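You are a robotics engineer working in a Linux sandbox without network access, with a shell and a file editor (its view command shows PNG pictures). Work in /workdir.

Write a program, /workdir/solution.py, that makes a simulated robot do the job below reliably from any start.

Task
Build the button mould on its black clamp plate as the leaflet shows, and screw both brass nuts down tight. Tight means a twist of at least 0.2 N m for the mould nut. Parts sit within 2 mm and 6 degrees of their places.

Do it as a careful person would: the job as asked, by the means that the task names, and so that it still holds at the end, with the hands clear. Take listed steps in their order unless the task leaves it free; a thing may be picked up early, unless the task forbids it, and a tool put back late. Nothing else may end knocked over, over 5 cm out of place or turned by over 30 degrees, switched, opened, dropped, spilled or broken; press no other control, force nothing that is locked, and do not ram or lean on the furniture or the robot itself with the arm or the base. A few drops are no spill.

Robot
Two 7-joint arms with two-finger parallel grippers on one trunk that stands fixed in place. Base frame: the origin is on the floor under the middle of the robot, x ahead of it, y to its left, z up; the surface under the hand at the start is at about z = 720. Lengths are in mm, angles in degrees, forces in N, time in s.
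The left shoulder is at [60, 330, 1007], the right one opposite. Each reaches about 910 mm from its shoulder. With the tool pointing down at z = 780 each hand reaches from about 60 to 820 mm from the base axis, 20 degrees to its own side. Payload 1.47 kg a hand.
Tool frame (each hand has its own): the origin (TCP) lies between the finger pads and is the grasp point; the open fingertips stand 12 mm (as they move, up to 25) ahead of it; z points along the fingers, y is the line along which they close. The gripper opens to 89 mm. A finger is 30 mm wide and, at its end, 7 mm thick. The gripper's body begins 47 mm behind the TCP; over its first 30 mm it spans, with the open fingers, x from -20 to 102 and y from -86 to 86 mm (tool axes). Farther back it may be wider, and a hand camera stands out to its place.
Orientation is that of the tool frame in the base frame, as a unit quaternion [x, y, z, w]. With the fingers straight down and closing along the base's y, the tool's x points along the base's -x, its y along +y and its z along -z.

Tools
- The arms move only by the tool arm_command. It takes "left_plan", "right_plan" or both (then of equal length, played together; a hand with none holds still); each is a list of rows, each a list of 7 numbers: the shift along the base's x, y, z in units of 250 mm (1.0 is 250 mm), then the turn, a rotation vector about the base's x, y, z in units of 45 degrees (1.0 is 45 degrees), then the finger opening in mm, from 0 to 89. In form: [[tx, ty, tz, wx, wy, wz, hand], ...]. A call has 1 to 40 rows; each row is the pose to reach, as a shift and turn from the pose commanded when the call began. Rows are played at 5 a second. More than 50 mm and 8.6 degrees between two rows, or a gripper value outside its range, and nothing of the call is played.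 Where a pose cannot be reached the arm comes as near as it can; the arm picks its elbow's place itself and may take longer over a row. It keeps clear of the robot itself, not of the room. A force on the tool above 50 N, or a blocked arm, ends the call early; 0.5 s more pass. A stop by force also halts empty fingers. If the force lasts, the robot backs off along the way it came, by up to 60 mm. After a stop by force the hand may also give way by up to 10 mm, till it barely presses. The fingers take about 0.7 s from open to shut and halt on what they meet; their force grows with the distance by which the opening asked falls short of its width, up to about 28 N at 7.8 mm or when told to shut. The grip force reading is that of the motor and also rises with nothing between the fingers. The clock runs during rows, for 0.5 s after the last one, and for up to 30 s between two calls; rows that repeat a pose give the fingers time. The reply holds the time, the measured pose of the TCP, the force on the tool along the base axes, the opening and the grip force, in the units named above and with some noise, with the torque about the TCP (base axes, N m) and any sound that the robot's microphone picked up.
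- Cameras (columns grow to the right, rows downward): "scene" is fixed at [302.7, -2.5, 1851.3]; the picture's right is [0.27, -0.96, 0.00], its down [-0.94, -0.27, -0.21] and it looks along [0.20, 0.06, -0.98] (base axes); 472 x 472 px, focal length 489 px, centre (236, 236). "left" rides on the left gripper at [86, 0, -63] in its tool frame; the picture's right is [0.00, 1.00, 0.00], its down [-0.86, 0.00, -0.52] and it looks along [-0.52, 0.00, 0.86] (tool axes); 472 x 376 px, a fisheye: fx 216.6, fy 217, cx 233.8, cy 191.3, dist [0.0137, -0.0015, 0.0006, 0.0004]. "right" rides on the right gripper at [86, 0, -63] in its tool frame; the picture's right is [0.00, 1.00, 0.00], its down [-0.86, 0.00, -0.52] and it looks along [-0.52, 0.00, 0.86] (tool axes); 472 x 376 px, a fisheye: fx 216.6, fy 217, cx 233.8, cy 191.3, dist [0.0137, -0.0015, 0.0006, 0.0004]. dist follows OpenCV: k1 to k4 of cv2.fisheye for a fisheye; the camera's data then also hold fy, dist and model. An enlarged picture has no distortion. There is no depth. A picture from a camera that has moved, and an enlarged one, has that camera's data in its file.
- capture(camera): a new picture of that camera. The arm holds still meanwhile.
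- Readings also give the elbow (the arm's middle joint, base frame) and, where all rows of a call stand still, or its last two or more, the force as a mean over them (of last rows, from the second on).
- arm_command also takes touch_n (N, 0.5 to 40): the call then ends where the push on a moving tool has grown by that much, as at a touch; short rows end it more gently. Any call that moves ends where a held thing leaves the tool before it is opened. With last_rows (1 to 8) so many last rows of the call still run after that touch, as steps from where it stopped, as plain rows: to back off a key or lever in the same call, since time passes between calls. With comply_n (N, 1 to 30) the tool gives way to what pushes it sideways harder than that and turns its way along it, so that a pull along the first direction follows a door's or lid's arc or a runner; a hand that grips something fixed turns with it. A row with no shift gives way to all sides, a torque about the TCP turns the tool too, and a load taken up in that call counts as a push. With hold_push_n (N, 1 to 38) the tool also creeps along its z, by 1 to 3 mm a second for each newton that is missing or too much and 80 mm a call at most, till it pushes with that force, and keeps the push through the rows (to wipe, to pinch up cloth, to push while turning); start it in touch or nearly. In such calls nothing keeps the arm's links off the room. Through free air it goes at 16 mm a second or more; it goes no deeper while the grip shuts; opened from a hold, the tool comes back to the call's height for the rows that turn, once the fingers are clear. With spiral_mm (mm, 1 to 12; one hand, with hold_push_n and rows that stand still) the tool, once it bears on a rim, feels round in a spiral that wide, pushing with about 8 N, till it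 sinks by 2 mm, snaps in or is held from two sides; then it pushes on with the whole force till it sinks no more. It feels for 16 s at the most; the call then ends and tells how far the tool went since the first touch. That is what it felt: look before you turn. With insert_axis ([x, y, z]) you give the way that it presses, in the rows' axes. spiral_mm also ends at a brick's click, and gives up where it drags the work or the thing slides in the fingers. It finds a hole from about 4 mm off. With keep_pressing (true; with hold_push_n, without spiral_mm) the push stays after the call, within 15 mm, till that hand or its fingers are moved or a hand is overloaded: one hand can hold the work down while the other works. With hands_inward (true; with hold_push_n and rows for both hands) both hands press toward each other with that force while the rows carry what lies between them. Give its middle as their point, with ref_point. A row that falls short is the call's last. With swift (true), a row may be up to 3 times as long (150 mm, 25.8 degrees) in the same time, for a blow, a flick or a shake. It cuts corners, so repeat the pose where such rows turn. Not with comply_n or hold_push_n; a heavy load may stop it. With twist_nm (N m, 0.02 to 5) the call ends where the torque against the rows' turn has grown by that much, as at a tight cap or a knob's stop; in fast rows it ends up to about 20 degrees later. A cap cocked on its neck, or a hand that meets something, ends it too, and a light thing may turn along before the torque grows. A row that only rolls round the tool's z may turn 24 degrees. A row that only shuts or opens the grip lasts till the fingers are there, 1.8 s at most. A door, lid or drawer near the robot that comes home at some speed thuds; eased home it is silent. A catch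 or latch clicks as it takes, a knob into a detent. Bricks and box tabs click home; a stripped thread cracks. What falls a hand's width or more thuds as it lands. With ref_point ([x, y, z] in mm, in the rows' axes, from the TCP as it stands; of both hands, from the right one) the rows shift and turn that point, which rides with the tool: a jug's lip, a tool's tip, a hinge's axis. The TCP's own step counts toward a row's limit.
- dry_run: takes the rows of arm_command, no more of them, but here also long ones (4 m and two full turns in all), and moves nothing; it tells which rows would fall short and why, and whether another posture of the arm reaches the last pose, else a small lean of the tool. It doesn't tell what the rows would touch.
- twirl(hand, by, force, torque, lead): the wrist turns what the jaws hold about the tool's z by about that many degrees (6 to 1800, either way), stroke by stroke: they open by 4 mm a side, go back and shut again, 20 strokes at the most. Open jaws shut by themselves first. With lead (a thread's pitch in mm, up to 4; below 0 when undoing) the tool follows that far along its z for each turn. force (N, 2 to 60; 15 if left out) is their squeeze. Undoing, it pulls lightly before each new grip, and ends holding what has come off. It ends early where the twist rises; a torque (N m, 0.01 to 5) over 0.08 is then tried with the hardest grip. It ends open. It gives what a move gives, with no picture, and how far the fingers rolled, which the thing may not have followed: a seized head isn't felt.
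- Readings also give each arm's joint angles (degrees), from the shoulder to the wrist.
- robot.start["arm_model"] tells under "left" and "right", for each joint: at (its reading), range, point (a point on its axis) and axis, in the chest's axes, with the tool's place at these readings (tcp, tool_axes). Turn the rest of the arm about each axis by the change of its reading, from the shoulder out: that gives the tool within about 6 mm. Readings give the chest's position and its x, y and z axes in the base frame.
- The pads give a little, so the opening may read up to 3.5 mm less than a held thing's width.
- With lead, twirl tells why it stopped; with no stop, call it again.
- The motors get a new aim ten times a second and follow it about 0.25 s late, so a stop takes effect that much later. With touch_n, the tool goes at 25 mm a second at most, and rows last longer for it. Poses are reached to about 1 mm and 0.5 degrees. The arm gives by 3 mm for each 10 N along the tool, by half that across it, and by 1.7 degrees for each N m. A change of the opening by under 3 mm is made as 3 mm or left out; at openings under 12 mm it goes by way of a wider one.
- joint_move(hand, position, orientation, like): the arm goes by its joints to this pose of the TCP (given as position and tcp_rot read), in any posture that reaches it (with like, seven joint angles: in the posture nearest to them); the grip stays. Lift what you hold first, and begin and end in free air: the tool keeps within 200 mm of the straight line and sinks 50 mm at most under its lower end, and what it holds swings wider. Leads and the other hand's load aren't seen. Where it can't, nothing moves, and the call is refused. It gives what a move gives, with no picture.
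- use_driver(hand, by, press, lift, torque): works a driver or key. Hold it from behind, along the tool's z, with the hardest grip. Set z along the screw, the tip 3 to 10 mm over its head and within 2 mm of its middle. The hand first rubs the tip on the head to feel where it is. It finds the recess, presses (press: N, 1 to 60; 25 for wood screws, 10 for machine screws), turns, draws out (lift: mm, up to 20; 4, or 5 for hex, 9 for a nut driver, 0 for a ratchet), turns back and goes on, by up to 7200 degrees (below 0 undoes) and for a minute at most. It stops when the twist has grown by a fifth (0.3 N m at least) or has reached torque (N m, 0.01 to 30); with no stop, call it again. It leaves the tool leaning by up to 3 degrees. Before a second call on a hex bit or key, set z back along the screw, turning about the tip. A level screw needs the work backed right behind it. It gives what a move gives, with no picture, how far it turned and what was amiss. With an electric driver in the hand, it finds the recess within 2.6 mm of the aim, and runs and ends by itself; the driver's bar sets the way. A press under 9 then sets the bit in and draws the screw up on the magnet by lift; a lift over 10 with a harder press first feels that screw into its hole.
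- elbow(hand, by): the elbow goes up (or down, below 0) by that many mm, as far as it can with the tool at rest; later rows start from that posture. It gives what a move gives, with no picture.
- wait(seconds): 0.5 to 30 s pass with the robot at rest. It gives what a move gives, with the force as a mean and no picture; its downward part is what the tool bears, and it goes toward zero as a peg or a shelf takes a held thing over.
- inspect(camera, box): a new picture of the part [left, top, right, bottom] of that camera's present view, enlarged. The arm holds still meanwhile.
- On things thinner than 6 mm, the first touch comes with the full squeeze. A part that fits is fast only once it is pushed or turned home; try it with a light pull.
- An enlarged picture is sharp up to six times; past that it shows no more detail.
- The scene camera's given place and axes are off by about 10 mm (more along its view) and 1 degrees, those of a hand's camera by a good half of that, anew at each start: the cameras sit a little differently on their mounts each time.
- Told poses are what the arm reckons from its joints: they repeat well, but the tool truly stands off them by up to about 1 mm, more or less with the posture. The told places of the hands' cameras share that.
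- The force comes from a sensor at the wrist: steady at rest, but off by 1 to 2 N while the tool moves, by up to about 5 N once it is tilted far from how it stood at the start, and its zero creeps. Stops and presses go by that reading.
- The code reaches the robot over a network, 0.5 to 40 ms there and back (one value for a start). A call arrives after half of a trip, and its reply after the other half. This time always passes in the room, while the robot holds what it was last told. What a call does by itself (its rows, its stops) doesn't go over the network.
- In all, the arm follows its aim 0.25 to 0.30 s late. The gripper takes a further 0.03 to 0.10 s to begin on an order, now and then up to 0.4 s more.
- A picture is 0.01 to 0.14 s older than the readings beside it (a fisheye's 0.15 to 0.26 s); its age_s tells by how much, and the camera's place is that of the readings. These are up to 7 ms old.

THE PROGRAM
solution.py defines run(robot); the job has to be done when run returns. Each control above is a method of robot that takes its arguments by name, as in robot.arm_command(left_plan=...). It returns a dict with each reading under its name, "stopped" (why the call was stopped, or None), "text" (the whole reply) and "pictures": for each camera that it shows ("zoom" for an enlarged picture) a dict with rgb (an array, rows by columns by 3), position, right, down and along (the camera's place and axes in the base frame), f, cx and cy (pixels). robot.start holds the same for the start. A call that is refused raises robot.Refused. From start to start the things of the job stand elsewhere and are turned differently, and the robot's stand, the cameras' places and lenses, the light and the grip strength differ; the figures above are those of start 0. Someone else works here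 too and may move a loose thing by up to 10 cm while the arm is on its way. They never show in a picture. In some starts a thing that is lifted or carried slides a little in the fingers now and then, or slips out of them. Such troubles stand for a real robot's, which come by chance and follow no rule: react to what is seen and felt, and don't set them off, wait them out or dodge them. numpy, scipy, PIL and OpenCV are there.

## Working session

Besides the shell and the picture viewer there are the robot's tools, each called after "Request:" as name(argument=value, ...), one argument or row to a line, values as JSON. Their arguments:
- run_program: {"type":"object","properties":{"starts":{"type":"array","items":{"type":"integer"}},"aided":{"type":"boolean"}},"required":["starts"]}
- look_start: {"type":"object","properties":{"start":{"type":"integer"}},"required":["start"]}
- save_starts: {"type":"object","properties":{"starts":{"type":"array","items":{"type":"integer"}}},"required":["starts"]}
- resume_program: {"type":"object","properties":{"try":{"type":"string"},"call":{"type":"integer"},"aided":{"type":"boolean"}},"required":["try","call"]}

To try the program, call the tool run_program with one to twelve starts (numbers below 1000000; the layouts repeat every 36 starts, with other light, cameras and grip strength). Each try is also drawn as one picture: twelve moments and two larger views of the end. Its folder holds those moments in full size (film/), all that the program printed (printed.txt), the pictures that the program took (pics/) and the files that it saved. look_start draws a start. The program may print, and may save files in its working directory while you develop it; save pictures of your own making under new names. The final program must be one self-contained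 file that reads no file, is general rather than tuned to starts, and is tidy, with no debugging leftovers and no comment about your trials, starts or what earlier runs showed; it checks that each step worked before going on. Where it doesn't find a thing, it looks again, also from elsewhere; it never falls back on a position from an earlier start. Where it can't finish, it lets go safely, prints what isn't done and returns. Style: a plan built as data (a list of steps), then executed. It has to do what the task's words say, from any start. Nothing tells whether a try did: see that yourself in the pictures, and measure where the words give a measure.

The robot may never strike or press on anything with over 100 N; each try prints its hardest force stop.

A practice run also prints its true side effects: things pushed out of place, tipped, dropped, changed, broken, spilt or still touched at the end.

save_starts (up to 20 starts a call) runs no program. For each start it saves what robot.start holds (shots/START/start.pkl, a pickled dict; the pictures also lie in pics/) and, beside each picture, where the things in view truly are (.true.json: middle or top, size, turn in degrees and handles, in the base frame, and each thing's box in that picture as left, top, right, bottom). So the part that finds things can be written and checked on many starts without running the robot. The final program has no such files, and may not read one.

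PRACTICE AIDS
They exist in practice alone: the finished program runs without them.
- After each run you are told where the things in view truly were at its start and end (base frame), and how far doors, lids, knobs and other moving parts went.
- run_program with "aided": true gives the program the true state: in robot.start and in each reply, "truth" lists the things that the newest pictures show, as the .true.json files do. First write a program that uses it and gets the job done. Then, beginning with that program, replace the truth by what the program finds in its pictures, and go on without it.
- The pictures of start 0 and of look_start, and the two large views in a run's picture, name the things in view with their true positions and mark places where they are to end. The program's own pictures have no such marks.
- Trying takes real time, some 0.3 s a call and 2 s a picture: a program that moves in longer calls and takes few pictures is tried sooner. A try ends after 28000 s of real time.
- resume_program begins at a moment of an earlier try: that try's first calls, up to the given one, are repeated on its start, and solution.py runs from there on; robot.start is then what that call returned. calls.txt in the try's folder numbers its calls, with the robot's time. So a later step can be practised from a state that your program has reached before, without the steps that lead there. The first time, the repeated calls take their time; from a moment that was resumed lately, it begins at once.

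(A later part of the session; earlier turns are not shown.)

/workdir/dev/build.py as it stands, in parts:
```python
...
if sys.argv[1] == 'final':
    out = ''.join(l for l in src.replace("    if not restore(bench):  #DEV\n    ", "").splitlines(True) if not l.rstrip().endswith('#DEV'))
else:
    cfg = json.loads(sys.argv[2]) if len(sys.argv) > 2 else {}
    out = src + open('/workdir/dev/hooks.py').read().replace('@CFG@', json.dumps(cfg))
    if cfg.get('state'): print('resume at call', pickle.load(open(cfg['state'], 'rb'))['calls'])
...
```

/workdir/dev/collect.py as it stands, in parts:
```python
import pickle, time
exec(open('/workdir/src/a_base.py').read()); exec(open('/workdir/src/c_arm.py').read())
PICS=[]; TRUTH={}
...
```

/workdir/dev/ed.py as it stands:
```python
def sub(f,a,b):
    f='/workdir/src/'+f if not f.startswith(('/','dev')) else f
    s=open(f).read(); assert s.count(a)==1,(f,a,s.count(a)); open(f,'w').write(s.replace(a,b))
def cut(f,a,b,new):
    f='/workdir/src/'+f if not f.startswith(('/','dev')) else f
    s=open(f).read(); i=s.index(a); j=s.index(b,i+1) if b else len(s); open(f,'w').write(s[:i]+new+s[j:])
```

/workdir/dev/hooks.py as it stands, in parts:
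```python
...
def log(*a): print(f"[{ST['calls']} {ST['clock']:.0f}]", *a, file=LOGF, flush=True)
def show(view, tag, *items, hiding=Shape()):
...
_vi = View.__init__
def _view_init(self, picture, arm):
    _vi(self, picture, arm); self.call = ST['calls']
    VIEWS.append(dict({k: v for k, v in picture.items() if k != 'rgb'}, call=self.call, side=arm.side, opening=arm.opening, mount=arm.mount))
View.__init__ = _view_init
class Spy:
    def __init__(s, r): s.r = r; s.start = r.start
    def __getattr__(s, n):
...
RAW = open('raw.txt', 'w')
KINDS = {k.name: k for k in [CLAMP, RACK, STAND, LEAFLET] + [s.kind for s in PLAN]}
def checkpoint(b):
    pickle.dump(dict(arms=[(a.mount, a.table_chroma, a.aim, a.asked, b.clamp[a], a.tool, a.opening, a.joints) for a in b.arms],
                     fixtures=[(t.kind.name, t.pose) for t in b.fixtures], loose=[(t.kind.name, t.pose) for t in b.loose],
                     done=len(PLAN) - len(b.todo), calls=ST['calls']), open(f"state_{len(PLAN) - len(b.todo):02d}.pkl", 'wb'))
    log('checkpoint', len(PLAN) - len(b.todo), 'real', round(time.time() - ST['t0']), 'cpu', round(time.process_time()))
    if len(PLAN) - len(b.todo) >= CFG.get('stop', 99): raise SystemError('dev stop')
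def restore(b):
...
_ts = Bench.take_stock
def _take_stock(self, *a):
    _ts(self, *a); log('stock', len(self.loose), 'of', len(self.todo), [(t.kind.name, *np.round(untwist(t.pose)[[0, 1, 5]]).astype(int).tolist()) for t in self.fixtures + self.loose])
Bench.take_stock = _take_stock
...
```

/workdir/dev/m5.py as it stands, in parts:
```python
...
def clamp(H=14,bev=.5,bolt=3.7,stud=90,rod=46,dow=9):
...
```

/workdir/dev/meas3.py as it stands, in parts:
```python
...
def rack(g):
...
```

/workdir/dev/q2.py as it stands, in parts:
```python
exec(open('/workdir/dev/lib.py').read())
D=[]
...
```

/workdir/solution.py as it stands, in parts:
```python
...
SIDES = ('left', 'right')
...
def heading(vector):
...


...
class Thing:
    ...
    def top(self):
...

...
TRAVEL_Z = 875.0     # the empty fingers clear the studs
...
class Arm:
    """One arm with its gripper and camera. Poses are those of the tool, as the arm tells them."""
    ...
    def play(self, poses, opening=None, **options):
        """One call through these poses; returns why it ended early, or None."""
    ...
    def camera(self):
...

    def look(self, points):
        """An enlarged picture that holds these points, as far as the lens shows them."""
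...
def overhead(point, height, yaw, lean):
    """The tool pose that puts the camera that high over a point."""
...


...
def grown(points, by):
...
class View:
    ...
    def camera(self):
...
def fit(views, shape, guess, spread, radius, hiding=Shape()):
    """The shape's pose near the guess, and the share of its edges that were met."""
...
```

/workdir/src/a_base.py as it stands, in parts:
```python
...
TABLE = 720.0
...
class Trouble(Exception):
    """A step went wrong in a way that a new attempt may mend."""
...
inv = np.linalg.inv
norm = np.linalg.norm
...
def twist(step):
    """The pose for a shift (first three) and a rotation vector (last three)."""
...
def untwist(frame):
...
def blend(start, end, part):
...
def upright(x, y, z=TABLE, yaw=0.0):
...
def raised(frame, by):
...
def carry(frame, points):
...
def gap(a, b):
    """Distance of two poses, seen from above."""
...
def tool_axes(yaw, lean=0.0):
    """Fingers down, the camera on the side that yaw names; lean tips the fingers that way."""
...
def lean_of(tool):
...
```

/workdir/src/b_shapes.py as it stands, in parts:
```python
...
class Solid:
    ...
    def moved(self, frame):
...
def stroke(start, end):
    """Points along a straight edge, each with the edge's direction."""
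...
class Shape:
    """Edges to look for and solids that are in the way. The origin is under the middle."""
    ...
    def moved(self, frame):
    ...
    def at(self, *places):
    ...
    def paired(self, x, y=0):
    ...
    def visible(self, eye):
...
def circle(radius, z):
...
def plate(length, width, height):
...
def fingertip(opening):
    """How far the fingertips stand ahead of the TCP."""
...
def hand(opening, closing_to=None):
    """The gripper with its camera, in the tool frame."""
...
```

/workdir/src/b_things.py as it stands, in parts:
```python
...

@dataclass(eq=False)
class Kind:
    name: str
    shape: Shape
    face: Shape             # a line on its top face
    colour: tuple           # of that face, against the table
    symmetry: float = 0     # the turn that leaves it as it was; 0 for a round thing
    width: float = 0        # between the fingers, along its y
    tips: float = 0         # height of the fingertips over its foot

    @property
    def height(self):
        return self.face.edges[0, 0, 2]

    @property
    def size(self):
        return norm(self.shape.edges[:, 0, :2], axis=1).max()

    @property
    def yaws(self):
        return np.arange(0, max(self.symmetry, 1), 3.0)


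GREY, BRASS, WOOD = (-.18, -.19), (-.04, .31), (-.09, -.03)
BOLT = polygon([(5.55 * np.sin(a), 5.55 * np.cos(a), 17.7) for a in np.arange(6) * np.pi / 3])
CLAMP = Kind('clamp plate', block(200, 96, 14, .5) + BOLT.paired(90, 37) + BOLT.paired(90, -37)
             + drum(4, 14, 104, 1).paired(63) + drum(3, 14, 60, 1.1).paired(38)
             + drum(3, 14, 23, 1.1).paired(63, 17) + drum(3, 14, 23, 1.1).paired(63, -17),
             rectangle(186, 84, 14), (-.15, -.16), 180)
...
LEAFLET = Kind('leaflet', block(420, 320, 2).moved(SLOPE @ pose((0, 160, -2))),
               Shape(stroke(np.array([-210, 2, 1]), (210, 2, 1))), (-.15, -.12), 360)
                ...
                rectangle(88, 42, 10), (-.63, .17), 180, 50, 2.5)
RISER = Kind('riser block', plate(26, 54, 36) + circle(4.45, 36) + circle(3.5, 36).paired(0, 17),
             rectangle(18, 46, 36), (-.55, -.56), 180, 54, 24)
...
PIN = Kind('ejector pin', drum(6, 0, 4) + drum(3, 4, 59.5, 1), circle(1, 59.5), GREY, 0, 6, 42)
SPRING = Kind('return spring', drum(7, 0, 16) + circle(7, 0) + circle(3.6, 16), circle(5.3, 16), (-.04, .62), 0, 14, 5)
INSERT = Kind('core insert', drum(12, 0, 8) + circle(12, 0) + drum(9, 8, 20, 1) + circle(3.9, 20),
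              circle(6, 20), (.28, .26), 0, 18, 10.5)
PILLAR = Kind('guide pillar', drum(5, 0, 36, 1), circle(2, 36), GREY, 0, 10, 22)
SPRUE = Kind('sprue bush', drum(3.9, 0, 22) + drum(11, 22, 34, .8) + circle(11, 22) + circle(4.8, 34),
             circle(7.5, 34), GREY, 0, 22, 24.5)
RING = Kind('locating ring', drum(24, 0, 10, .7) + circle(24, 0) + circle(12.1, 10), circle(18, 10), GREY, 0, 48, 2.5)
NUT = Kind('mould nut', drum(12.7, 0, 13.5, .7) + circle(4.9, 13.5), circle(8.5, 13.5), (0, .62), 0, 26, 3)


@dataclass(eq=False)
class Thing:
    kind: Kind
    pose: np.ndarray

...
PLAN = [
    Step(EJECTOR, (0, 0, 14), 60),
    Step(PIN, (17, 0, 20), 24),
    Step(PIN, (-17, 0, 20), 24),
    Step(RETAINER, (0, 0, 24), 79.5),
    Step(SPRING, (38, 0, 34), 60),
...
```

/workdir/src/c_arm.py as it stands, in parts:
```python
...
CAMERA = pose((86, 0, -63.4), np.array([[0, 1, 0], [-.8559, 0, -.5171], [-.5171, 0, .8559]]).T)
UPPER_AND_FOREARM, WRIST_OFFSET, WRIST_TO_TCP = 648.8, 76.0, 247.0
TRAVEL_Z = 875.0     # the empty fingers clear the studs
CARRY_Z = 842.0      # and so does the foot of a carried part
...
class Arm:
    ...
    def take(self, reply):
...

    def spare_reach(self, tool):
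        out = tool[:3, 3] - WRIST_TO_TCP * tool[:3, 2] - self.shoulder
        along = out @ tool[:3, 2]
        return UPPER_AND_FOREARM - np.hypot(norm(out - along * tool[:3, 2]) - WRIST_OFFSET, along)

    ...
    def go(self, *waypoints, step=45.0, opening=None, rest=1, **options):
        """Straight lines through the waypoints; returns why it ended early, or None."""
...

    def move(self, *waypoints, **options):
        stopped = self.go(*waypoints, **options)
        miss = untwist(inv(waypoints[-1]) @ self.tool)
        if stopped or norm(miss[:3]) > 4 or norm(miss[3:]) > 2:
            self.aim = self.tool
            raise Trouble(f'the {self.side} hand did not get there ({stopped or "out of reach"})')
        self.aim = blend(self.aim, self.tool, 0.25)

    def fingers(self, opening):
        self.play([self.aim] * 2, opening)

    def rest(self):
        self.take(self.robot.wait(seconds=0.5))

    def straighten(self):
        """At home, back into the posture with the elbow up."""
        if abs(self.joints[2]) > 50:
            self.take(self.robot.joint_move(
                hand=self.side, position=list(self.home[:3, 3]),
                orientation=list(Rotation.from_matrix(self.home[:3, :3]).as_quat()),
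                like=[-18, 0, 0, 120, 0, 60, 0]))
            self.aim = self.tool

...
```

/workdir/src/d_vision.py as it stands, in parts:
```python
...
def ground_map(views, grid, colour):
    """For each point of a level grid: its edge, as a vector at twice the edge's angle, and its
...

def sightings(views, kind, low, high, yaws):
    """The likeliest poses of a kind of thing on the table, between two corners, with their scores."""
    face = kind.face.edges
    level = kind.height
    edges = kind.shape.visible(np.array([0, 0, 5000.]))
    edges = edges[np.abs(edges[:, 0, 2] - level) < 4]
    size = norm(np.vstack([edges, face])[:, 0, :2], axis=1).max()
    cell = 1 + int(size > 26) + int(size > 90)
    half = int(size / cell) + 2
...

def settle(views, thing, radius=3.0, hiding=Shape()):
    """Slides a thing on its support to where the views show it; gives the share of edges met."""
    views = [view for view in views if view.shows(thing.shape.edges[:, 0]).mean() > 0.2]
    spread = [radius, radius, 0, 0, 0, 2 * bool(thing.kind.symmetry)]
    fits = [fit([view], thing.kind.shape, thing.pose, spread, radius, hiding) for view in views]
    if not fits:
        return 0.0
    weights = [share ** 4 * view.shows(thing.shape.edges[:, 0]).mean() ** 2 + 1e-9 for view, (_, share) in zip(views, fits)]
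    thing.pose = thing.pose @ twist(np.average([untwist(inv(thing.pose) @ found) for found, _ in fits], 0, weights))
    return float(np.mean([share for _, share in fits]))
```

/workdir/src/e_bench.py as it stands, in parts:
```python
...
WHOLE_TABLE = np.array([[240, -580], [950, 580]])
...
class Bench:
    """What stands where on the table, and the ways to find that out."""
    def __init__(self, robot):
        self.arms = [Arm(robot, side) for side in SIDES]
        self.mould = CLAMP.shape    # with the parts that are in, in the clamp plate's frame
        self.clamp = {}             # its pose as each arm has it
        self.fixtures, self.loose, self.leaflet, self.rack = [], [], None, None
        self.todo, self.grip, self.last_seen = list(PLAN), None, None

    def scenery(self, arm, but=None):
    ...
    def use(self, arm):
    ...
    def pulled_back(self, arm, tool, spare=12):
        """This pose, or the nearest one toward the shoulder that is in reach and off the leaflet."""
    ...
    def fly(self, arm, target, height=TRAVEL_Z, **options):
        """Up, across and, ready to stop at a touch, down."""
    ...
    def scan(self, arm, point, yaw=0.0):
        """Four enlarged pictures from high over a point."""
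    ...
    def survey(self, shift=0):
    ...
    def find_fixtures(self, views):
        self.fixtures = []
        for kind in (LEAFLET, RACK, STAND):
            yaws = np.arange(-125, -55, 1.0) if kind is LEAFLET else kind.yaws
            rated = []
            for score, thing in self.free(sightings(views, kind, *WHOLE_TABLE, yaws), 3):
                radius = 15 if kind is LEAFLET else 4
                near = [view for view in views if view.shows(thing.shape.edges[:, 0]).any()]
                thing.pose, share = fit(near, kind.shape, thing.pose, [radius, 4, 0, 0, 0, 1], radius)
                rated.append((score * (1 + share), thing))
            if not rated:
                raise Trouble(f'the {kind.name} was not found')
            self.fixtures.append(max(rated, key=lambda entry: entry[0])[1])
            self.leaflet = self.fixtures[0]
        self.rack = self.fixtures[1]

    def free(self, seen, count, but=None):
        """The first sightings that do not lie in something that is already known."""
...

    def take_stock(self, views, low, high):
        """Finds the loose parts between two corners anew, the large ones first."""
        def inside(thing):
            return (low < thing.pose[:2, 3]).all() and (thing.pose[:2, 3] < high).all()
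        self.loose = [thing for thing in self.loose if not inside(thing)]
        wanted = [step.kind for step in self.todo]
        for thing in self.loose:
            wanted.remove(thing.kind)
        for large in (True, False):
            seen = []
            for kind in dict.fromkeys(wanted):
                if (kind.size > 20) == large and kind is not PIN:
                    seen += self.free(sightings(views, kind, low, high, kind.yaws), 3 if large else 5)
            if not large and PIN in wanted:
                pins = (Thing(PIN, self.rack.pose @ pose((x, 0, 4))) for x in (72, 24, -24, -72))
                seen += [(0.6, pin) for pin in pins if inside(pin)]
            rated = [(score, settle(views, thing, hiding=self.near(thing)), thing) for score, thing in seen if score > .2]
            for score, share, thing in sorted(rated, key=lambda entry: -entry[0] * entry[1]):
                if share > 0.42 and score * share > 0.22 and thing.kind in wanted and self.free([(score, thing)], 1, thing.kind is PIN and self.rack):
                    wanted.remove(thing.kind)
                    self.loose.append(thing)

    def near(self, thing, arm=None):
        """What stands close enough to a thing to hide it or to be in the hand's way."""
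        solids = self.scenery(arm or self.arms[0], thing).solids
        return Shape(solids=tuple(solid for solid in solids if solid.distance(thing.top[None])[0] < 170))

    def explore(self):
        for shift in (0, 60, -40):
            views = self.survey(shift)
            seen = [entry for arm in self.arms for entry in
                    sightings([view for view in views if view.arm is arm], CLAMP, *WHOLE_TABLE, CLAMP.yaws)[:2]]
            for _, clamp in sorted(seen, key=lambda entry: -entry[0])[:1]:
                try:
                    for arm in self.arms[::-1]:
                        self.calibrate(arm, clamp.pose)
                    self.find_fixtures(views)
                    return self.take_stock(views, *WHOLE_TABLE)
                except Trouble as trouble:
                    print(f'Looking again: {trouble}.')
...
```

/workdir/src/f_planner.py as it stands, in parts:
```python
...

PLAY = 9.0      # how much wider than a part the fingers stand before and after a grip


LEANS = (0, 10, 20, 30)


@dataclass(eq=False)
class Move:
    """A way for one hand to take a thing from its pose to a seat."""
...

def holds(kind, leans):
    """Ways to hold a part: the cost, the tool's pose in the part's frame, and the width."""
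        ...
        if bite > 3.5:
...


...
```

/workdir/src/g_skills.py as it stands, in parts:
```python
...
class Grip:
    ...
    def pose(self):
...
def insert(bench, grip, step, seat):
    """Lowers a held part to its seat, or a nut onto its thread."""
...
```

View /tmp/m.png

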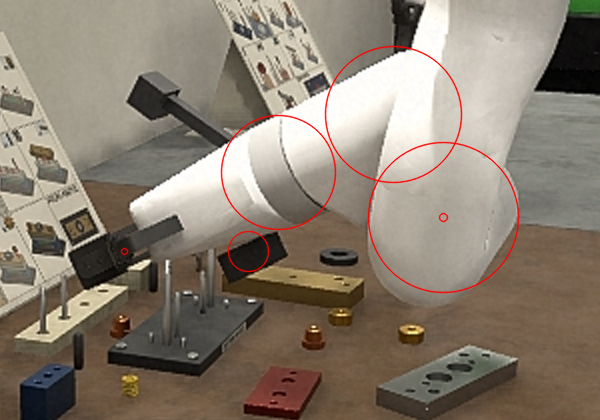

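```bash
cd /workdir; grep -h "  check" runs/01[1-4]*/log.txt | awk '{print $NF}' | sort -n | head -8 | tr '\n' ' '; echo; grep -h "in hand" runs/01[1-4]*/log.txt | sed 's/.*\] \([0-9.]*\) free.*/\1/' | sort -n | head -8 | tr '\n' ' '; echo
cp -r src /tmp/src_bak_0900
cat > /tmp/e1.py <<'E'
import sys; sys.path.insert(0,'/workdir/dev')
from ed import *
# ---- things
cut('b_things.py', "    @property\n    def height(self):", "GREY, BRASS", '''    def __post_init__(self):
        self.part = self
        self.height = self.level = self.face.edges[0, 0, 2]
        self.size = norm(self.shape.edges[:, 0, :2], axis=1).max()
        self.yaw_step = max(3.0, 100 / self.size)

    def yaws(self):
        return np.arange(0, max(self.symmetry, 1), self.yaw_step)

    def alike(self, place):
        """The poses that look the same as this one."""
        return [place @ upright(0, 0, 0, yaw) for yaw in np.arange(0, 360, self.symmetry or 15)]


class Fallen(Kind):
    """A part whose top has tipped toward +x by `tip`; its outline is seen at the height `level`.
    It is taken with the fingertips `ahead` of its middle, and turned back by `lift`."""

    def __init__(self, part, tip, symmetry, level, width, ahead, lift):
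        rest = twist([0, 0, 0, 0, tip, 0]) @ pose((0, 0, -part.height / 2))
        self.rest = raised(rest, -carry(rest, part.shape.skin())[:, 2].min())
        face = Shape(stroke(np.array([0, 0, 2]), (0, 0, part.height - 2))) if symmetry else part.face
        foot = part.shape.solids[0]
        shape = (part.shape + circle(foot.half[0], 0) if foot.drum else part.shape).moved(self.rest)
        super().__init__(f'fallen {part.name}', shape, face.moved(self.rest), part.colour, symmetry, width, 1)
        self.part, self.level, self.ahead, self.lift = part, level, ahead, lift
        self.height = shape.skin()[:, 2].max()


''')
sub('b_things.py', "RISER = Kind('riser block', plate(26, 54, 36) + circle(4.45, 36) + circle(3.5, 36).paired(0, 17),",
    "CORNER = Shape(stroke(np.zeros(3), (0, 0, 36)))\nRISER = Kind('riser block', plate(26, 54, 36) + circle(4.45, 36) + circle(3.5, 36).paired(0, 17)\n             + CORNER.paired(13, 27) + CORNER.paired(13, -27),")
sub('b_things.py', "circle(8.5, 13.5), (0, .62), 0, 26, 3)\n", '''circle(8.5, 13.5), (0, .62), 0, 26, 3)
FALLEN = [Fallen(PIN, 93.2, 360, 4.5, 6, -8, 93), Fallen(SPRING, 90, 180, 7, 14, -2, 75),
          Fallen(RISER, 90, 180, 26, 54, 0, 75), Fallen(PILLAR, 90, 180, 5, 10, -1, 90),
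          Fallen(INSERT, 105, 360, 11, 24, -2, 80), Fallen(INSERT, 180, 0, 20, 24, -4, 75),
          Fallen(SPRUE, 90, 360, 11, 22, 1, 90), Fallen(SPRUE, 180, 0, 12, 22, -8, 75),
          Fallen(NUT, 90, 180, 12.7, 26, 2, 65)]
''')
# ---- vision
cut('d_vision.py', "def sightings(", "def settle(", '''def sightings(views, kind, low, high, yaws=None, floor=TABLE):
    """The likeliest poses of a kind of thing between two corners, with their scores."""
    yaws = kind.yaws() if yaws is None else yaws
    face, edges = kind.face.edges, kind.shape.visible(np.array([0, 0, 5000.]))
    edges = edges[np.abs(edges[:, 0, 2] - kind.level) < 4]
    size = norm(np.vstack([edges, face])[:, 0, :2], axis=1).max()
    cell = 1 + int(size > 31) + int(size > 90)
    half = int(size / cell) + 2
    cells = (np.subtract(high, low) // cell).astype(int) + 2 * half
    x, y = np.mgrid[:cells[0] * cell, :cells[1] * cell] + np.reshape(low, (2, 1, 1)) - half * cell - (cell - 1) / 2
    ground = ground_map(views, np.dstack([x, y, np.full(x.shape, floor + kind.level)]), kind.colour)
    layers = cv2.split(cv2.resize(ground, tuple(cells[::-1]), interpolation=cv2.INTER_AREA))

    def mean_over(layer, points, weights):
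        pattern = np.zeros((2 * half + 1,) * 2, np.float32)
        np.add.at(pattern, tuple(np.rint(points[:, :2] / cell + half).astype(int).T), weights / len(points))
        return cv2.filter2D(layer, -1, pattern)[half:-half, half:-half]
    best, turned = np.zeros((2, *(cells - 2 * half)), np.float32)
    for yaw in yaws:
        turn = upright(0, 0, 0, yaw)
        points, ways = carry(turn, edges[:, 0]), carry(turn, edges[:, 1])
        wanted = -(ways[:, 0] + 1j * ways[:, 1]) ** 2
        score = ((mean_over(layers[0], points, wanted.real) + mean_over(layers[1], points, wanted.imag))
                 * mean_over(layers[2], carry(turn, face[:, 0]), 1.0))
        turned[score > best], best = yaw, np.maximum(score, best)
    peaks = np.argwhere((best >= cv2.dilate(best, np.ones((9, 9)))) & (best > 0.03))
    return [(float(best[peak]), Thing(kind, upright(*(low + cell * np.array(peak)), floor, turned[peak])))
            for peak in sorted(map(tuple, peaks), key=best.__getitem__, reverse=True)[:80]]


''')
sub('d_vision.py', "2 * bool(thing.kind.symmetry)]", "thing.kind.yaw_step * bool(thing.kind.symmetry)]")
# ---- arm
cut('c_arm.py', "    def move(self, *waypoints", "    def fingers(", '''    def move(self, *waypoints, **options):
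        """Like go, but it has to arrive."""
        for way in (waypoints, waypoints[-1:]):
            stopped = self.go(*way, **options)
            miss = untwist(inv(way[-1]) @ self.tool)
            if stopped:
                break
            if norm(miss[:3]) < 2.5 and norm(miss[3:]) < 2:
                self.aim = blend(self.aim, self.tool, 0.25)
                return
            log('    MISS', miss, self.force)  #DEV
            self.aim = self.tool
        raise Trouble(f'the {self.side} hand did not get there ({stopped or "out of reach"})')

    def press(self, force, rows=2, **options):
        """Pushes straight down with a steady force; returns why it ended early, or None."""
        plan = {f'{self.side}_plan': [[0, 0, 0, 0, 0, 0, self.asked]] * rows}
        reply = self.take(self.robot.arm_command(**plan, hold_push_n=force, insert_axis=[0, 0, -1], **options))
        self.aim = raised(self.aim, self.tool[2, 3] - self.aim[2, 3])
        return reply['stopped']

''')
sub('c_arm.py', "    def spare_reach(self, tool):", '''    def wrist(self, tool):
        roll = np.radians(self.roll(tool))
        return carry(tool, (-WRIST_OFFSET * np.cos(roll), -WRIST_OFFSET * np.sin(roll), -WRIST_TO_TCP))

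    def spare_reach(self, tool):''')
sub('c_arm.py', "UPPER_AND_FOREARM, WRIST_OFFSET, WRIST_TO_TCP = 648.8, 76.0, 247.0", "UPPER_AND_FOREARM, WRIST_OFFSET, WRIST_TO_TCP, WRIST_RADIUS = 648.8, 76.0, 247.0, 75.0")
# ---- bench
sub('e_bench.py', "        self.todo, self.grip, self.last_seen = list(PLAN), None, None\n",
 "        self.todo, self.move, self.grip = list(PLAN), None, None\n        self.failed, self.refuted = [], []      # poses of the tool and things that led to trouble\n")
sub('e_bench.py', "if kind is LEAFLET else kind.yaws\n", "if kind is LEAFLET else None\n")
sub('e_bench.py', "CLAMP, *WHOLE_TABLE, CLAMP.yaws)", "CLAMP, *WHOLE_TABLE)")
cut('e_bench.py', "    def take_stock(", "    def near(", '''    def missing(self, part):
        return sum(step.kind is part for step in self.todo) - sum(thing.kind.part is part for thing in self.loose)

    def flat_tops(self, low, high):
        """Where a dropped part may lie, between two corners: corners and height."""
        for solid in self.scenery(self.arms[0]).solids:
            skin = solid.skin()
            start, end = np.maximum(low, skin[:, :2].min(0)), np.minimum(high, skin[:, :2].max(0))
            if solid.half[:2].min() > 12 and solid.frame[2, 2] > 0.99 and (end - start).min() > 10:
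                yield start, end, skin[:, 2].max()

    def candidates(self, views, part, low, high, dropped):
        seen, count = [], 3 if part.size > 20 else 5
        if part is PIN:
            pins = (Thing(PIN, self.rack.pose @ pose((x, 0, 4))) for x in (72, 24, -24, -72))
            seen += [(0.6, pin) for pin in pins]
        for kind in [part] * (part is not PIN) + [kind for kind in FALLEN if kind.part is part and dropped]:
            seen += self.free(sightings(views, kind, low, high), count)
            for start, end, floor in self.flat_tops(low, high) if dropped else ():
                seen += self.free(sightings(views, kind, start, end, floor=floor), 2)
        return [(score, thing) for score, thing in seen if score > 0.2]

    def take_stock(self, views, low, high, dropped=False):
        """Confirms the loose parts between two corners and finds the missing ones, the large first."""
        def inside(thing):
            return (low < thing.pose[:2, 3]).all() and (thing.pose[:2, 3] < high).all()

        def doubted(thing):
            return sum(other.kind is thing.kind and gap(other.pose, thing.pose) < 5 for other in self.refuted)
        self.loose = [thing for thing in self.loose
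                      if not inside(thing) or settle(views, thing, hiding=self.near(thing)) > 0.5]
        parts = [part for part in dict.fromkeys(step.kind for step in self.todo) if self.missing(part)]
        for large in (True, False):
            rated = [(score, settle(views, thing, hiding=self.near(thing)), thing)
                     for part in parts if (part.size > 20) == large
                     for score, thing in self.candidates(views, part, low, high, dropped)]
            rated.sort(key=lambda entry: -entry[0] * entry[1] / 2 ** doubted(entry[2]))
            if dropped and rated: log('  rated', [(t.kind.name, round(a, 2), round(b, 2), *np.round(untwist(t.pose)[[0, 1, 2, 5]]).astype(int).tolist()) for a, b, t in rated[:7]])  #DEV
            for score, share, thing in rated:
                if (share > 0.42 and score * share > 0.22 and self.missing(thing.kind.part)
                        and self.free([(score, thing)], 1, thing.kind is PIN and self.rack)):
                    self.loose.append(thing)

    def look_round(self, point):
        point, arm = point[:2], self.arms[int(point[1] < 0)]
        self.use(arm)
        self.take_stock(self.scan(arm, point), point - 150, point + 150, dropped=True)

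    def look_everywhere(self, shift):
        views = self.survey(shift)
        if settle(views, self.rack) < 0.35:
            self.loose = [thing for thing in self.loose if thing.kind is not PIN]
            self.find_fixtures(views)
        self.take_stock(views, *WHOLE_TABLE, dropped=True)

''')
# ---- planner
cut('f_planner.py', "PLAY = 9.0", "@dataclass", '''PLAY = 9.0      # how much wider than a part the fingers stand before and after a grip
LEANS = (0, 10, 20, 30)
BACKHAND = -30  # the lean at which a fallen part is taken up


''')
cut('f_planner.py', "def holds(", None, '''def hold_at(kind, lean, shift, width):
    """The tool's pose in a part's frame, with the fingers' lowest corner at the height kind.tips."""
    axes = tool_axes(0, lean)
    return pose([shift, 0, kind.tips + 15 * abs(axes[2, 0])] - fingertip(width) * axes[:, 2], axes)


def holds(kind, leans):
    """Ways to hold a part: the cost, the tool's pose in the part's frame, and the width."""
    shifts = (0, 6) if not kind.symmetry else (0, -6, 6) if kind.size < 40 else (0, -6, 6, -12, 12, -20, 20)
    sides = [(0, kind.width)] + [(90, 26)] * (kind is RISER)
    for lean, shift, (yaw, width) in itertools.product(leans, shifts, sides):
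        slope = np.radians(lean)
        bite = kind.height - kind.tips
        if kind.size < 40 and kind.part is not RISER:
            bite -= 15 * np.sin(slope) - shift * np.tan(slope)
        if bite > 3.5:
            yield lean / 8 + (shift / 8) ** 2 + 20 / bite, upright(0, 0, 0, yaw) @ hold_at(kind, lean, shift, width), width


def strain(arm, tool, rise):
    """The cost of a pose for the arm, which also has to stand that much higher."""
    spare, roll = min(arm.spare_reach(tool), arm.spare_reach(raised(tool, rise))), abs(arm.roll(tool))
    lean = lean_of(tool)
    if spare < 4 or roll > (135 if lean < -5 else 95 if lean > 35 else 160) or (lean > 35 and spare > 430):
        return np.inf
    return (max(0, 35 - spare) / 8) ** 2 + (roll / 100) ** 4


def crowding(arm, tool, gripper, cloud):
    """The cost of what stands close to the hand."""
    lowest = carry(tool, gripper.solids[6].skin())[:, 2].min()
    if lowest < TABLE + 0.5 or norm(cloud - arm.wrist(tool), axis=1).min() < WRIST_RADIUS + 10:
        return np.inf
    cloud = cloud[(cloud[:, 2] > lowest - 2) & (norm(cloud[:, :2] - tool[:2, 3], axis=1) < 220)]
    distance = gripper.distance(carry(inv(tool), cloud))
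    if distance.min(initial=9) < 1.7:
        return np.inf
    return (7 - distance[cloud[:, 2] > lowest].min(initial=7)) ** 2 / 2


def easiest(bench, arm, places, hold, width, cloud, rise):
    """Of these poses of a part, the one that suits a hold best, after its cost."""
    def rating(tool):
        return strain(arm, tool, rise) + 4 * sum(norm(untwist(inv(other) @ tool)) < 25 for other in bench.failed)
    gripper = hand(width + PLAY, width)
    best, choice = np.inf, None
    for cost, place in sorted(((rating(place @ hold), place) for place in places), key=lambda entry: entry[0]):
        if cost >= best:
            break
        cost += crowding(arm, place @ hold, gripper, cloud)
        if cost < best:
            best, choice = cost, place
    return best, choice


def best_move(bench, thing, ways, seats, rise=CARRY_Z - TABLE):
    """The easiest of these ways to hold a thing and take it to one of the poses that seats(arm) gives."""
    best, ways = Move(), sorted(ways, key=lambda way: way[0])
    for arm in bench.arms:
        cloud = bench.scenery(arm, thing).skin()
        above = cloud[cloud[:, 2] > thing.pose[2, 3] + 0.5]
        for cost, hold, width in ways:
            if cost >= best.cost:
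                break
            taking, start = easiest(bench, arm, thing.kind.alike(thing.pose), hold, width, above,
                                    CARRY_Z - thing.pose[2, 3])
            if cost + taking < best.cost:
                giving, seat = easiest(bench, arm, seats(arm), hold, width, cloud, rise)
                if cost + taking + giving < best.cost:
                    best = Move(cost + taking + giving, arm, thing, start, seat, hold, width)
    return best


def cheapest(moves):
    return min(moves, key=lambda move: move.cost, default=Move())


def free_spots(bench, thing, count=4):
    """Poses on the table, in easy reach of both hands and well apart, that leave a thing most room."""
    kind = thing.kind
    spots = [upright(x, y, yaw=yaw) for x in range(340, 600, 15) for y in range(-240, 241, 15)
             for yaw in (np.arange(-60, 91, 30) if kind.symmetry else (0,))]
    outline = np.vstack([kind.shape.edges[::10, 0], [(0, side * (kind.width / 2 + 18), 0) for side in (-1, 0, 1)]])
    points = np.array([carry(spot, outline * (1, 1, 0) + (0, 0, 5)) for spot in spots])
    room = bench.scenery(bench.arms[0], thing).distance(points.reshape(-1, 3)).reshape(len(spots), -1).min(1)
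    worth = np.minimum(room, 45) - np.array([gap(spot, upright(480, 0)) for spot in spots]) / 20
    chosen = []
    for i in np.argsort(-worth):
        if room[i] > 4 and len(chosen) < count and all(gap(spots[i], spot) > 40 for spot in chosen):
            chosen.append(spots[i])
    return chosen


def best_fit(bench, thing, step):
    """The easiest way to take a part to its seat."""
    kind = step.kind
    return best_move(bench, thing, holds(kind, (0,) if kind is NUT else LEANS),
                     lambda arm: kind.alike(bench.clamp[arm] @ pose(step.seat)), CARRY_Z - TABLE - step.seat[2])


def best_shift(bench, thing):
    """The easiest way to put a thing where there is room round it."""
    spots = [place for spot in free_spots(bench, thing) for place in thing.kind.alike(spot)]
    if isinstance(thing.kind, Fallen):      # with its top toward the robot or to a side, for a backhand grip
        spots = [upright(*spot[:2, 3], yaw=yaw) for spot in spots for yaw in (-120, -90, -60, 60, 90, 120)]
    return best_move(bench, thing, holds(thing.kind, (*LEANS, 40, 50)), lambda arm: spots)


def best_lift(bench, thing):
    """The easiest way to stand a fallen part up."""
    kind = thing.kind
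    hold, tilt = hold_at(kind, BACKHAND, kind.ahead, kind.width), twist([0, 0, 0, 0, -kind.lift, 0])
    lowest = min(carry(tilt, kind.shape.skin())[:, 2].min(),
                 carry(tilt @ hold, hand(kind.width + PLAY).solids[6].skin())[:, 2].min() - 1)
    spots = [place @ raised(tilt, -lowest) for spot in free_spots(bench, Thing(kind.part, thing.pose), 6)
             for place in PILLAR.alike(spot)]
    return best_move(bench, thing, [(0, hold, kind.width)], lambda arm: spots)
''')
E
python /tmp/e1.py; grep -n "self.loose" src/e_bench.py | head -30
```

```text
0.85 0.91 0.92 0.95 0.95 0.95 0.95 0.96 
[101 166]   in hand [ 0.04  0.14  0.   -0.    0.   -0.  ] 0.75 [105 171]   in hand [ 0.21  0.04  0.    0.07 -0.18  0.  ] 1.0 [119 187]   in hand [-0.09  0.04  0.   -0.   -0.   -0.  ] 0.78 [123 193]   in hand [ 0.12  0.    0.    0.08 -0.19  0.  ] 0.97 [137 210]   in hand [-0.05 -0.41  0.   -0.   -0.    0.06] 1.0 [141 216]   in hand [-0.14 -0.01 -0.28  0.05 -0.02 -0.03] 1.0 [156 241]   in hand [-0.1  -0.27  0.   -0.   -0.   -0.  ] 1.0 [160 248]   in hand [-0.09  0.   -0.   -0.    0.24  0.  ] 1.0 
16:        self.fixtures, self.loose, self.leaflet, self.rack = [], [], None, None
22:            thing for thing in self.fixtures + self.loose if thing is not but)
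116:        return sum(step.kind is part for step in self.todo) - sum(thing.kind.part is part for thing in self.loose)
144:        self.loose = [thing for thing in self.loose
156:                    self.loose.append(thing)
166:            self.loose = [thing for thing in self.loose if thing.kind is not PIN]
```

```bash
cd /workdir; cat > /tmp/e2.py <<'E'
import sys; sys.path.insert(0,'/workdir/dev')
from ed import *
cut('f_planner.py', "        slope = np.radians(lean)", "def strain(", '''        slope = np.radians(lean)
        bite = kind.height - kind.tips - (0 if kind.symmetry else 15 * np.sin(slope) - shift * np.tan(slope))
        if bite > 3.5:
            cost = lean / 8 + (shift / 8) ** 2 + 20 / bite
            yield cost, upright(0, 0, 0, yaw) @ hold_at(kind, lean, shift, width), width


''')
E
python /tmp/e2.py
cat > src/g_skills.py <<'E'


# ------------------------------------------------------------------------------------ skills

TIGHT, AIMED_TWIST, PITCH = 0.24, 0.3, 1.25


class Grip:
    """A part in the fingers."""

    def __init__(self, arm, thing, width):
        self.arm, self.thing, self.kind, self.width = arm, thing, thing.kind, width
        self.taken_at = arm.tool
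        self.held = inv(arm.tool) @ thing.pose

    @property
    def pose(self):
        return self.arm.tool @ self.held

    def tool_for(self, place):
        return place @ inv(self.held)

    def carrying_height(self, place):
        return CARRY_Z + self.tool_for(place)[2, 3] - carry(place, self.kind.shape.skin())[:, 2].min()

    def measure(self):
        """Looks how the part sits in the fingers."""
        view = self.arm.look(grown(carry(self.pose, self.kind.shape.edges[:, 0]), 12))
        guess, turns = view.tool @ self.held, bool(self.kind.symmetry)
        found, share = fit([view], self.kind.shape, guess, [1, 1, 0, 0, 0, 2 * turns], 2)
        slid, share2 = fit([view], self.kind.shape, guess, [2, .3, 3, .3, 3, turns], 5)
        log('  in hand', untwist(inv(guess) @ found)[[0, 1, 5]], round(share, 2), 'free', untwist(inv(guess) @ slid), round(share2, 2), self.arm.opening); show(view, 'hand', (self.kind.shape, found))  #DEV
        if gap(found, guess) > 1.5 or share < 0.7 * share2:
            log('  SLID?'); show(view, 'slid', (self.kind.shape, slid))  #DEV
            found, share = slid, share2
        if share < 0.3:
            raise Trouble(f'the {self.kind.name} is not in the fingers as it should be')
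        self.held = inv(view.tool) @ found


def look_down(bench, arm, thing, tool, height=TRAVEL_Z, margin=20, **options):
    """A view from straight above a thing, with the hand turned as in that pose."""
    yaw = heading(tool[:, 0])
    point = thing.top + carry(upright(0, 0, 0, yaw), (thing.kind.size / 3, 0, 0))
    above = overhead(point, 0, yaw, max(0, lean_of(tool)))
    above[2, 3] = max(height, thing.top[2] + 60)
    bench.fly(arm, bench.pulled_back(arm, above), height, rest=3, **options)
    return arm.look(grown(thing.shape.edges[:, 0], margin))


def take(bench, move):
    """Finds a part exactly and grips it."""
    arm, thing, kind = move.arm, move.thing, move.thing.kind
    bench.use(arm)
    bench.move = move
    thing.pose, near = move.start, bench.near(thing, arm)
    view = look_down(bench, arm, thing, thing.pose @ move.hold, opening=89)
    share = settle([view], thing, 4, near)
    log('  overhead', untwist(inv(move.start) @ thing.pose)[[0, 1, 5]], round(share, 2)); show(view, 'over', (kind.shape, thing.pose))  #DEV
    if share < 0.45:
        bench.refuted.append(Thing(kind, move.start))
        bench.loose.remove(thing)
        raise Trouble(f'the {kind.name} is not where it was')
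    first = thing.pose
    bench.fly(arm, raised(first @ move.hold, kind.height - kind.tips + 10), opening=move.width + PLAY)
    view = arm.look(grown(thing.shape.edges[:, 0], 8))
    share = settle([view], thing, 2, near)
    log('  hover', untwist(inv(first) @ thing.pose)[[0, 1, 5]], round(share, 2)); show(view, 'hover', (kind.shape, thing.pose))  #DEV
    if share < 0.35 or gap(first, thing.pose) > 3:
        raise Trouble(f'the {kind.name} has moved')
    tool = thing.pose @ move.hold
    ray = thing.top - view.camera[:3, 3]
    ray /= ray[2]
    thing.pose = pose(ray * ((first - thing.pose)[:2, 3] @ ray[:2]) / (ray @ ray)) @ thing.pose
    if arm.go(tool, step=3, touch_n=4):
        log('  TOUCH at grip', untwist(inv(tool) @ arm.tool), arm.force)  #DEV
        arm.move(raised(arm.aim, 1.5))
        if arm.tool[2, 3] > tool[2, 3] + 3.5:
            raise Trouble(f'something is in the way of the fingers at the {kind.name}')
    arm.fingers(0)
    log('  shut', arm.opening, untwist(inv(tool) @ arm.tool), arm.force, arm.moment)  #DEV
    if not -4.5 < arm.opening - move.width < 2:
        arm.fingers(move.width + PLAY)
        raise Trouble(f'the fingers missed the {kind.name}')
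    bench.grip = Grip(arm, thing, move.width)
    bench.loose.remove(thing)
    bench.grip.measure()
    return bench.grip


def lift(grip):
    grip.arm.move(raised(grip.arm.aim, 15), step=5, rest=0)


def bring(bench, grip, place):
    """Carries a part over everything and down to a pose, and looks how it then sits."""
    bench.fly(grip.arm, grip.tool_for(place), grip.carrying_height(place), rest=3)
    grip.measure()


def lower(arm, tool, enough):
    """Goes down to a pose, pushing lightly and then feeling round where the part catches;
    tells whether it came within that height of it."""
    def down():
        arm.go(raised(arm.aim, tool[2, 3] - 3 - arm.aim[2, 3]), step=1.3, touch_n=6, rest=0)

    def push():
        arm.press(9, rows=5)

    def feel_round():
        arm.press(6, spiral_mm=3)
        arm.aim = arm.tool
    for way in (down, push, down, feel_round, down, feel_round, down):
        way()
        log('   ', way.__name__, (arm.tool - tool)[:3, 3], arm.force, arm.moment)  #DEV
        if arm.tool[2, 3] - tool[2, 3] < enough:
            return True
    return False


def let_go(bench):
    """Opens the fingers and lifts them off the part."""
    grip, bench.grip = bench.grip, None
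    arm, kind = grip.arm, grip.kind
    grip.thing.pose = grip.pose
    arm.fingers(grip.width + PLAY)
    arm.move(raised(arm.aim, kind.height - kind.tips + 10), step=6, rest=3)


def set_down(bench, move):
    """Takes a thing to another place on the table."""
    grip = take(bench, move)
    lift(grip)
    bring(bench, grip, raised(move.seat, 10))
    tool = grip.tool_for(move.seat)
    grip.arm.go(raised(tool, 5))
    grip.arm.go(raised(tool, -5), step=1.3, touch_n=3, rest=0)
    log('    set down', (grip.arm.tool - tool)[:3, 3], grip.arm.force)  #DEV
    let_go(bench)
    return grip.thing.pose


def shift(bench, move):
    place = set_down(bench, move)
    bench.loose.append(Thing(move.thing.kind, upright(*place[:2, 3], yaw=heading(place[:, 0]))))


def stand_up(bench, move):
    kind = move.thing.kind
    foot = (set_down(bench, move) @ kind.rest)[:3, 3]
    bench.loose.append(Thing(kind.part, upright(*foot[:2], yaw=heading(move.seat[:, 1]) - 90)))
    bench.look_round(foot)


def insert(bench, grip, step, seat):
    """Lowers a held part to its seat, or a nut onto its thread."""
    arm, kind = grip.arm, grip.kind
    rise, clamp = step.entry - step.seat[2], bench.clamp[arm]
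    for trust in (0.6, 1, 0):
        lift(grip)
        place = clamp @ seat
        view = look_down(bench, arm, Thing(kind, place), grip.tool_for(place), grip.carrying_height(place), 40)
        hiding = kind.shape.moved(grip.pose)
        found, share = fit([view], bench.mould, clamp, [1, 1, 0, 0, 0, .3], 2.5, hiding)
        log('  mould', untwist(inv(clamp) @ found)[[0, 1, 5]], round(share, 2), 'at point', (found @ seat - place)[:2, 3]); show(view, 'mould', (bench.mould, found), hiding=hiding)  #DEV
        if share > 0.5:
            place = blend(place, found @ seat, trust)
        bring(bench, grip, raised(place, rise + 8))
        tool = grip.tool_for(place)
        arm.move(raised(tool, rise + 4))
        if lower(arm, tool, rise - 3 if kind is NUT else 2):
            return
    raise Trouble(f'the {kind.name} does not go in')


def twist_of(arm):
    """Turns the nut between the open fingers on till it resists; gives the twist that it bears."""
    start = arm.aim
    arm.fingers(0)
    idle = arm.moment[2]
    stopped = arm.play([start @ twist([0, 0, 0, 0, 0, 2 * i]) for i in range(1, 21)], twist_nm=AIMED_TWIST)
    borne = arm.moment[2] - idle
    log('  twist', idle, arm.moment, arm.force, untwist(inv(start) @ arm.tool), stopped)  #DEV
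    arm.fingers(NUT.width + PLAY)
    arm.move(start)
    return borne


def screw_down(arm):
    for _ in range(6):
        reply = arm.take(arm.robot.twirl(hand=arm.side, by=1800, force=15, torque=0.07, lead=PITCH))
        log('  twirl', reply['fingers rolled'], reply['strokes'], reply['stopped'], arm.tool[:3, 3], arm.force, arm.moment, arm.opening)  #DEV
        arm.aim, arm.asked = arm.tool, arm.opening
        if reply['stopped']:
            for _ in range(4):
                if abs(twist_of(arm)) >= TIGHT:
                    return
    raise Trouble('the nut does not get tight')


def locate(bench, move, step):
    """Looks from two sides where a part rests on its way into the mould; None if it is not there."""
    arm, kind = move.arm, step.kind
    thing, rise = Thing(kind, move.seat), step.entry - step.seat[2]
    way_in = np.vstack([carry(raised(move.seat, by), kind.shape.edges[:, 0]) for by in (0, rise / 2)])
    views = [arm.look(grown(way_in, 10)), look_down(bench, arm, thing, move.seat @ move.hold)]
    spread, best = [1.5, 1.5, 2, 1.5, 1.5, bool(kind.symmetry)], 0.45
    for by in np.arange(0, rise + 4, 4):
        found, share = fit(views, kind.shape, raised(move.seat, by), spread, 3, bench.mould.moved(bench.clamp[arm]))
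        log('  check', by, untwist(inv(move.seat) @ found), round(share, 2)); by or show(views[0], 'check', (kind.shape, found), hiding=bench.mould.moved(bench.clamp[arm]))  #DEV
        if share > best:
            thing.pose, best = found, share
        if share > 0.7:
            break
    return thing if best > 0.45 else None


def is_home(place, seat):
    off = untwist(inv(seat) @ place)
    return norm(off[:2]) < 1.5 and abs(off[2]) < 2.3 and norm(off[3:]) < 3.5


def free_hand(bench):
    """Puts a part that is still held back where it was, or else straight down, and lets it go."""
    grip = bench.grip
    if grip and grip.arm.asked == 0 and grip.arm.opening > grip.width / 2:
        arm = grip.arm
        try:
            bench.fly(arm, raised(grip.taken_at, 12), grip.carrying_height(grip.thing.pose))
        except Trouble as trouble:
            print(f'Setting the {grip.kind.name} down on the spot: {trouble}.')
        arm.go(raised(arm.aim, min(grip.taken_at[2, 3], TABLE + 40) - 5 - arm.aim[2, 3]), step=2, touch_n=4)
    if grip:
        grip.arm.fingers(grip.width + PLAY)
    bench.grip = None


# ----------------------------------------------------------------------------------- the job

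def choose(bench, step):
    """The move that does a step, after standing up and shifting whatever is needed for it."""
    for _ in range(6):
        things = [thing for thing in bench.loose if thing.kind.part is step.kind]
        if not things:
            raise Trouble(f'no {step.kind.name} was found')
        standing = [thing for thing in things if thing.kind is step.kind]
        move = cheapest(best_fit(bench, thing, step) for thing in standing)
        if move.cost < 20:
            return move
        lifting = cheapest(best_lift(bench, thing) for thing in things if thing not in standing)
        shifting = cheapest(best_shift(bench, thing) for thing in things)
        log('CHOICE', round(move.cost, 1), round(lifting.cost, 1), round(shifting.cost, 1))  #DEV
        if move.cost < min(lifting.cost, shifting.cost + 10):
            return move
        if lifting.cost < shifting.cost + 20:
            log('LIFT', lifting.thing.kind.name, lifting.arm.side, untwist(lifting.start), 'to', untwist(lifting.seat)[:3], 'roll', round(lifting.arm.roll(lifting.start @ lifting.hold)), round(lifting.arm.roll(lifting.seat @ lifting.hold)))  #DEV
            stand_up(bench, lifting)
            continue
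        if shifting.arm is None:
            others = sorted(bench.loose, key=lambda other: other.shape.distance(things[0].shape.skin()).min())
            shifting = cheapest(best_shift(bench, other) for other in others[1:3])
        if shifting.arm is None:
            break
        log('SHIFT', shifting.thing.kind.name, shifting.arm.side, untwist(shifting.start)[[0, 1, 5]], 'lean', round(lean_of(shifting.hold)), 'to', untwist(shifting.seat)[[0, 1, 5]])  #DEV
        shift(bench, shifting)
    raise Trouble(f'no hand can get at the {step.kind.name}')


def carry_out(bench, step):
    move = choose(bench, step)
    arm, kind = move.arm, step.kind
    log('STEP', step.kind.name, step.seat, arm.side, round(move.cost, 1), untwist(move.start)[[0, 1, 2, 5]], 'lean', round(lean_of(move.hold)), 'hold', move.hold[:3, 3], 'yaw at seat', round(heading(move.seat[:, 0])))  #DEV
    seat = inv(bench.clamp[arm]) @ move.seat
    grip = take(bench, move)
    if kind is not NUT or gap(move.start, move.seat) > 3:
        insert(bench, grip, step, seat)
    if kind is NUT:
        screw_down(arm)
    let_go(bench)
    thing = locate(bench, move, step)
    if thing is None:
        raise Trouble(f'the {kind.name} is not in the mould')
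    if not is_home(thing.pose, move.seat):
        bench.loose.append(thing)
        raise Trouble(f'the {kind.name} is not home')


def recover(bench, step, attempt):
    """Frees the hand and finds the parts again; tells whether the step's part has slid home."""
    move, bench.move = bench.move, None
    free_hand(bench)
    if move:
        arm, place = move.arm, move.arm.tool
        near_seat = gap(place, move.seat @ move.hold) < 20
        bench.failed.append((move.seat if near_seat else move.start) @ move.hold)
        if bench.missing(step.kind) and gap(place, bench.clamp[arm] @ pose(step.seat)) < 110:
            bench.fly(arm, raised(move.seat @ move.hold, CARRY_Z - move.seat[2, 3]), opening=89)
            thing = locate(bench, move, step)
            if thing and is_home(thing.pose, move.seat) and step.kind is not NUT:
                return True
            bench.loose += [thing] * bool(thing)
        bench.look_round(place[:3, 3])
    if any(bench.missing(other.kind) for other in bench.todo):
        bench.look_everywhere((0, 60, -40)[attempt % 3])
    return False


def build(bench, step):
    """Does one step of the plan, mending what goes wrong on the way."""
    for attempt in range(ATTEMPTS):
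        try:
            if not (attempt and recover(bench, step, attempt - 1)):
                carry_out(bench, step)
            return
        except (Trouble, bench.refused) as trouble:
            print(f'Trouble with the {step.kind.name}: {trouble}.')
            log('TROUBLE', trouble)  #DEV
    raise Trouble(f'the {step.kind.name} could not be fitted')


def run(robot):
    bench = Bench(robot)
    try:
        if not restore(bench):  #DEV
            bench.explore()
        while bench.todo:
            checkpoint(bench)  #DEV
            step = bench.todo[0]
            build(bench, step)
            bench.mould += step.kind.shape.moved(pose(step.seat))
            bench.todo.pop(0)
    except (Trouble, robot.Refused) as trouble:
        print(f'Giving up: {trouble}.')
        log('GIVING UP', trouble)  #DEV
    try:
        free_hand(bench)
        bench.use(None)
    except (Trouble, robot.Refused) as trouble:
        print(f'The hands are not parked: {trouble}.')
    for step in bench.todo:
        print(f'Not done: the {step.kind.name} at {step.seat} on the clamp plate.')
    if not bench.todo:
        print('The mould is built and both nuts are tight.')
E
cat > /tmp/e3.py <<'E'
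import sys; sys.path.insert(0,'/workdir/dev')
from ed import *
sub('g_skills.py', "# ----------------------------------------------------------------------------------- the job\n", "# ----------------------------------------------------------------------------------- the job\n\nATTEMPTS = 9\n\n")
sub('e_bench.py', "        self.arms = [Arm(robot, side) for side in SIDES]\n", "        self.arms, self.refused = [Arm(robot, side) for side in SIDES], robot.Refused\n")
sub('dev/hooks.py', "def __init__(s, r): s.r = r; s.start = r.start", "def __init__(s, r): s.r = r; s.start = r.start; s.Refused = r.Refused")
sub('dev/hooks.py', "[s.kind for s in PLAN]}", "[s.kind for s in PLAN]}\nKINDS.update({i: k for i, k in enumerate(FALLEN)})\ndef _key(k): return FALLEN.index(k) if k in FALLEN else k.name")
sub('dev/hooks.py', "loose=[(t.kind.name, t.pose) for t in b.loose]", "loose=[(_key(t.kind), t.pose) for t in b.loose]")
sub('dev/hooks.py', "def _take_stock(self, *a):\n    _ts(self, *a); log('stock', len(self.loose), 'of', len(self.todo), [(t.kind.name, *np.round(untwist(t.pose)[[0, 1, 5]]).astype(int).tolist()) for t in self.fixtures + self.loose])",
 "def _take_stock(self, *a, **k):\n    old = list(self.loose); _ts(self, *a, **k)\n    log('stock', len(self.loose), 'of', len(self.todo), 'gone', [t.kind.name for t in old if t not in self.loose], 'new', [(t.kind.name, *np.round(untwist(t.pose)[[0, 1, 5]]).astype(int).tolist()) for t in self.loose if t not in old])\n    if k: pickle.dump(dict(views=[(v.pic, v.arm.side, v.at, v.opening) for v in a[0]], box=a[1:], old=[(_key(t.kind), t.pose) for t in old], done=len(PLAN) - len(self.todo)), open(f\"stock_{ST['calls']:04d}.pkl\", 'wb'))")
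sub('dev/hooks.py', "_vi(self, picture, arm); self.call = ST['calls']", "_vi(self, picture, arm); self.call = ST['calls']; self.pic, self.at, self.opening = picture, arm.tool, arm.opening")
sub('dev/hooks.py', "opening=arm.opening, mount=arm.mount))", "opening=arm.opening, mount=arm.mount, tool=arm.tool))")
sub('dev/build.py', 'src.replace("    if not restore(bench):  #DEV\\n    ", "")', 'src.replace("        if not restore(bench):  #DEV\\n    ", "")')
E
python /tmp/e3.py; python dev/build.py final; python -m pyflakes solution.py 2>/dev/null | head; grep -n "restore\|log(" solution.py
```

```text
1366 lines
649:    return -np.diff(np.log(rgb + 6.0), axis=-1)
```

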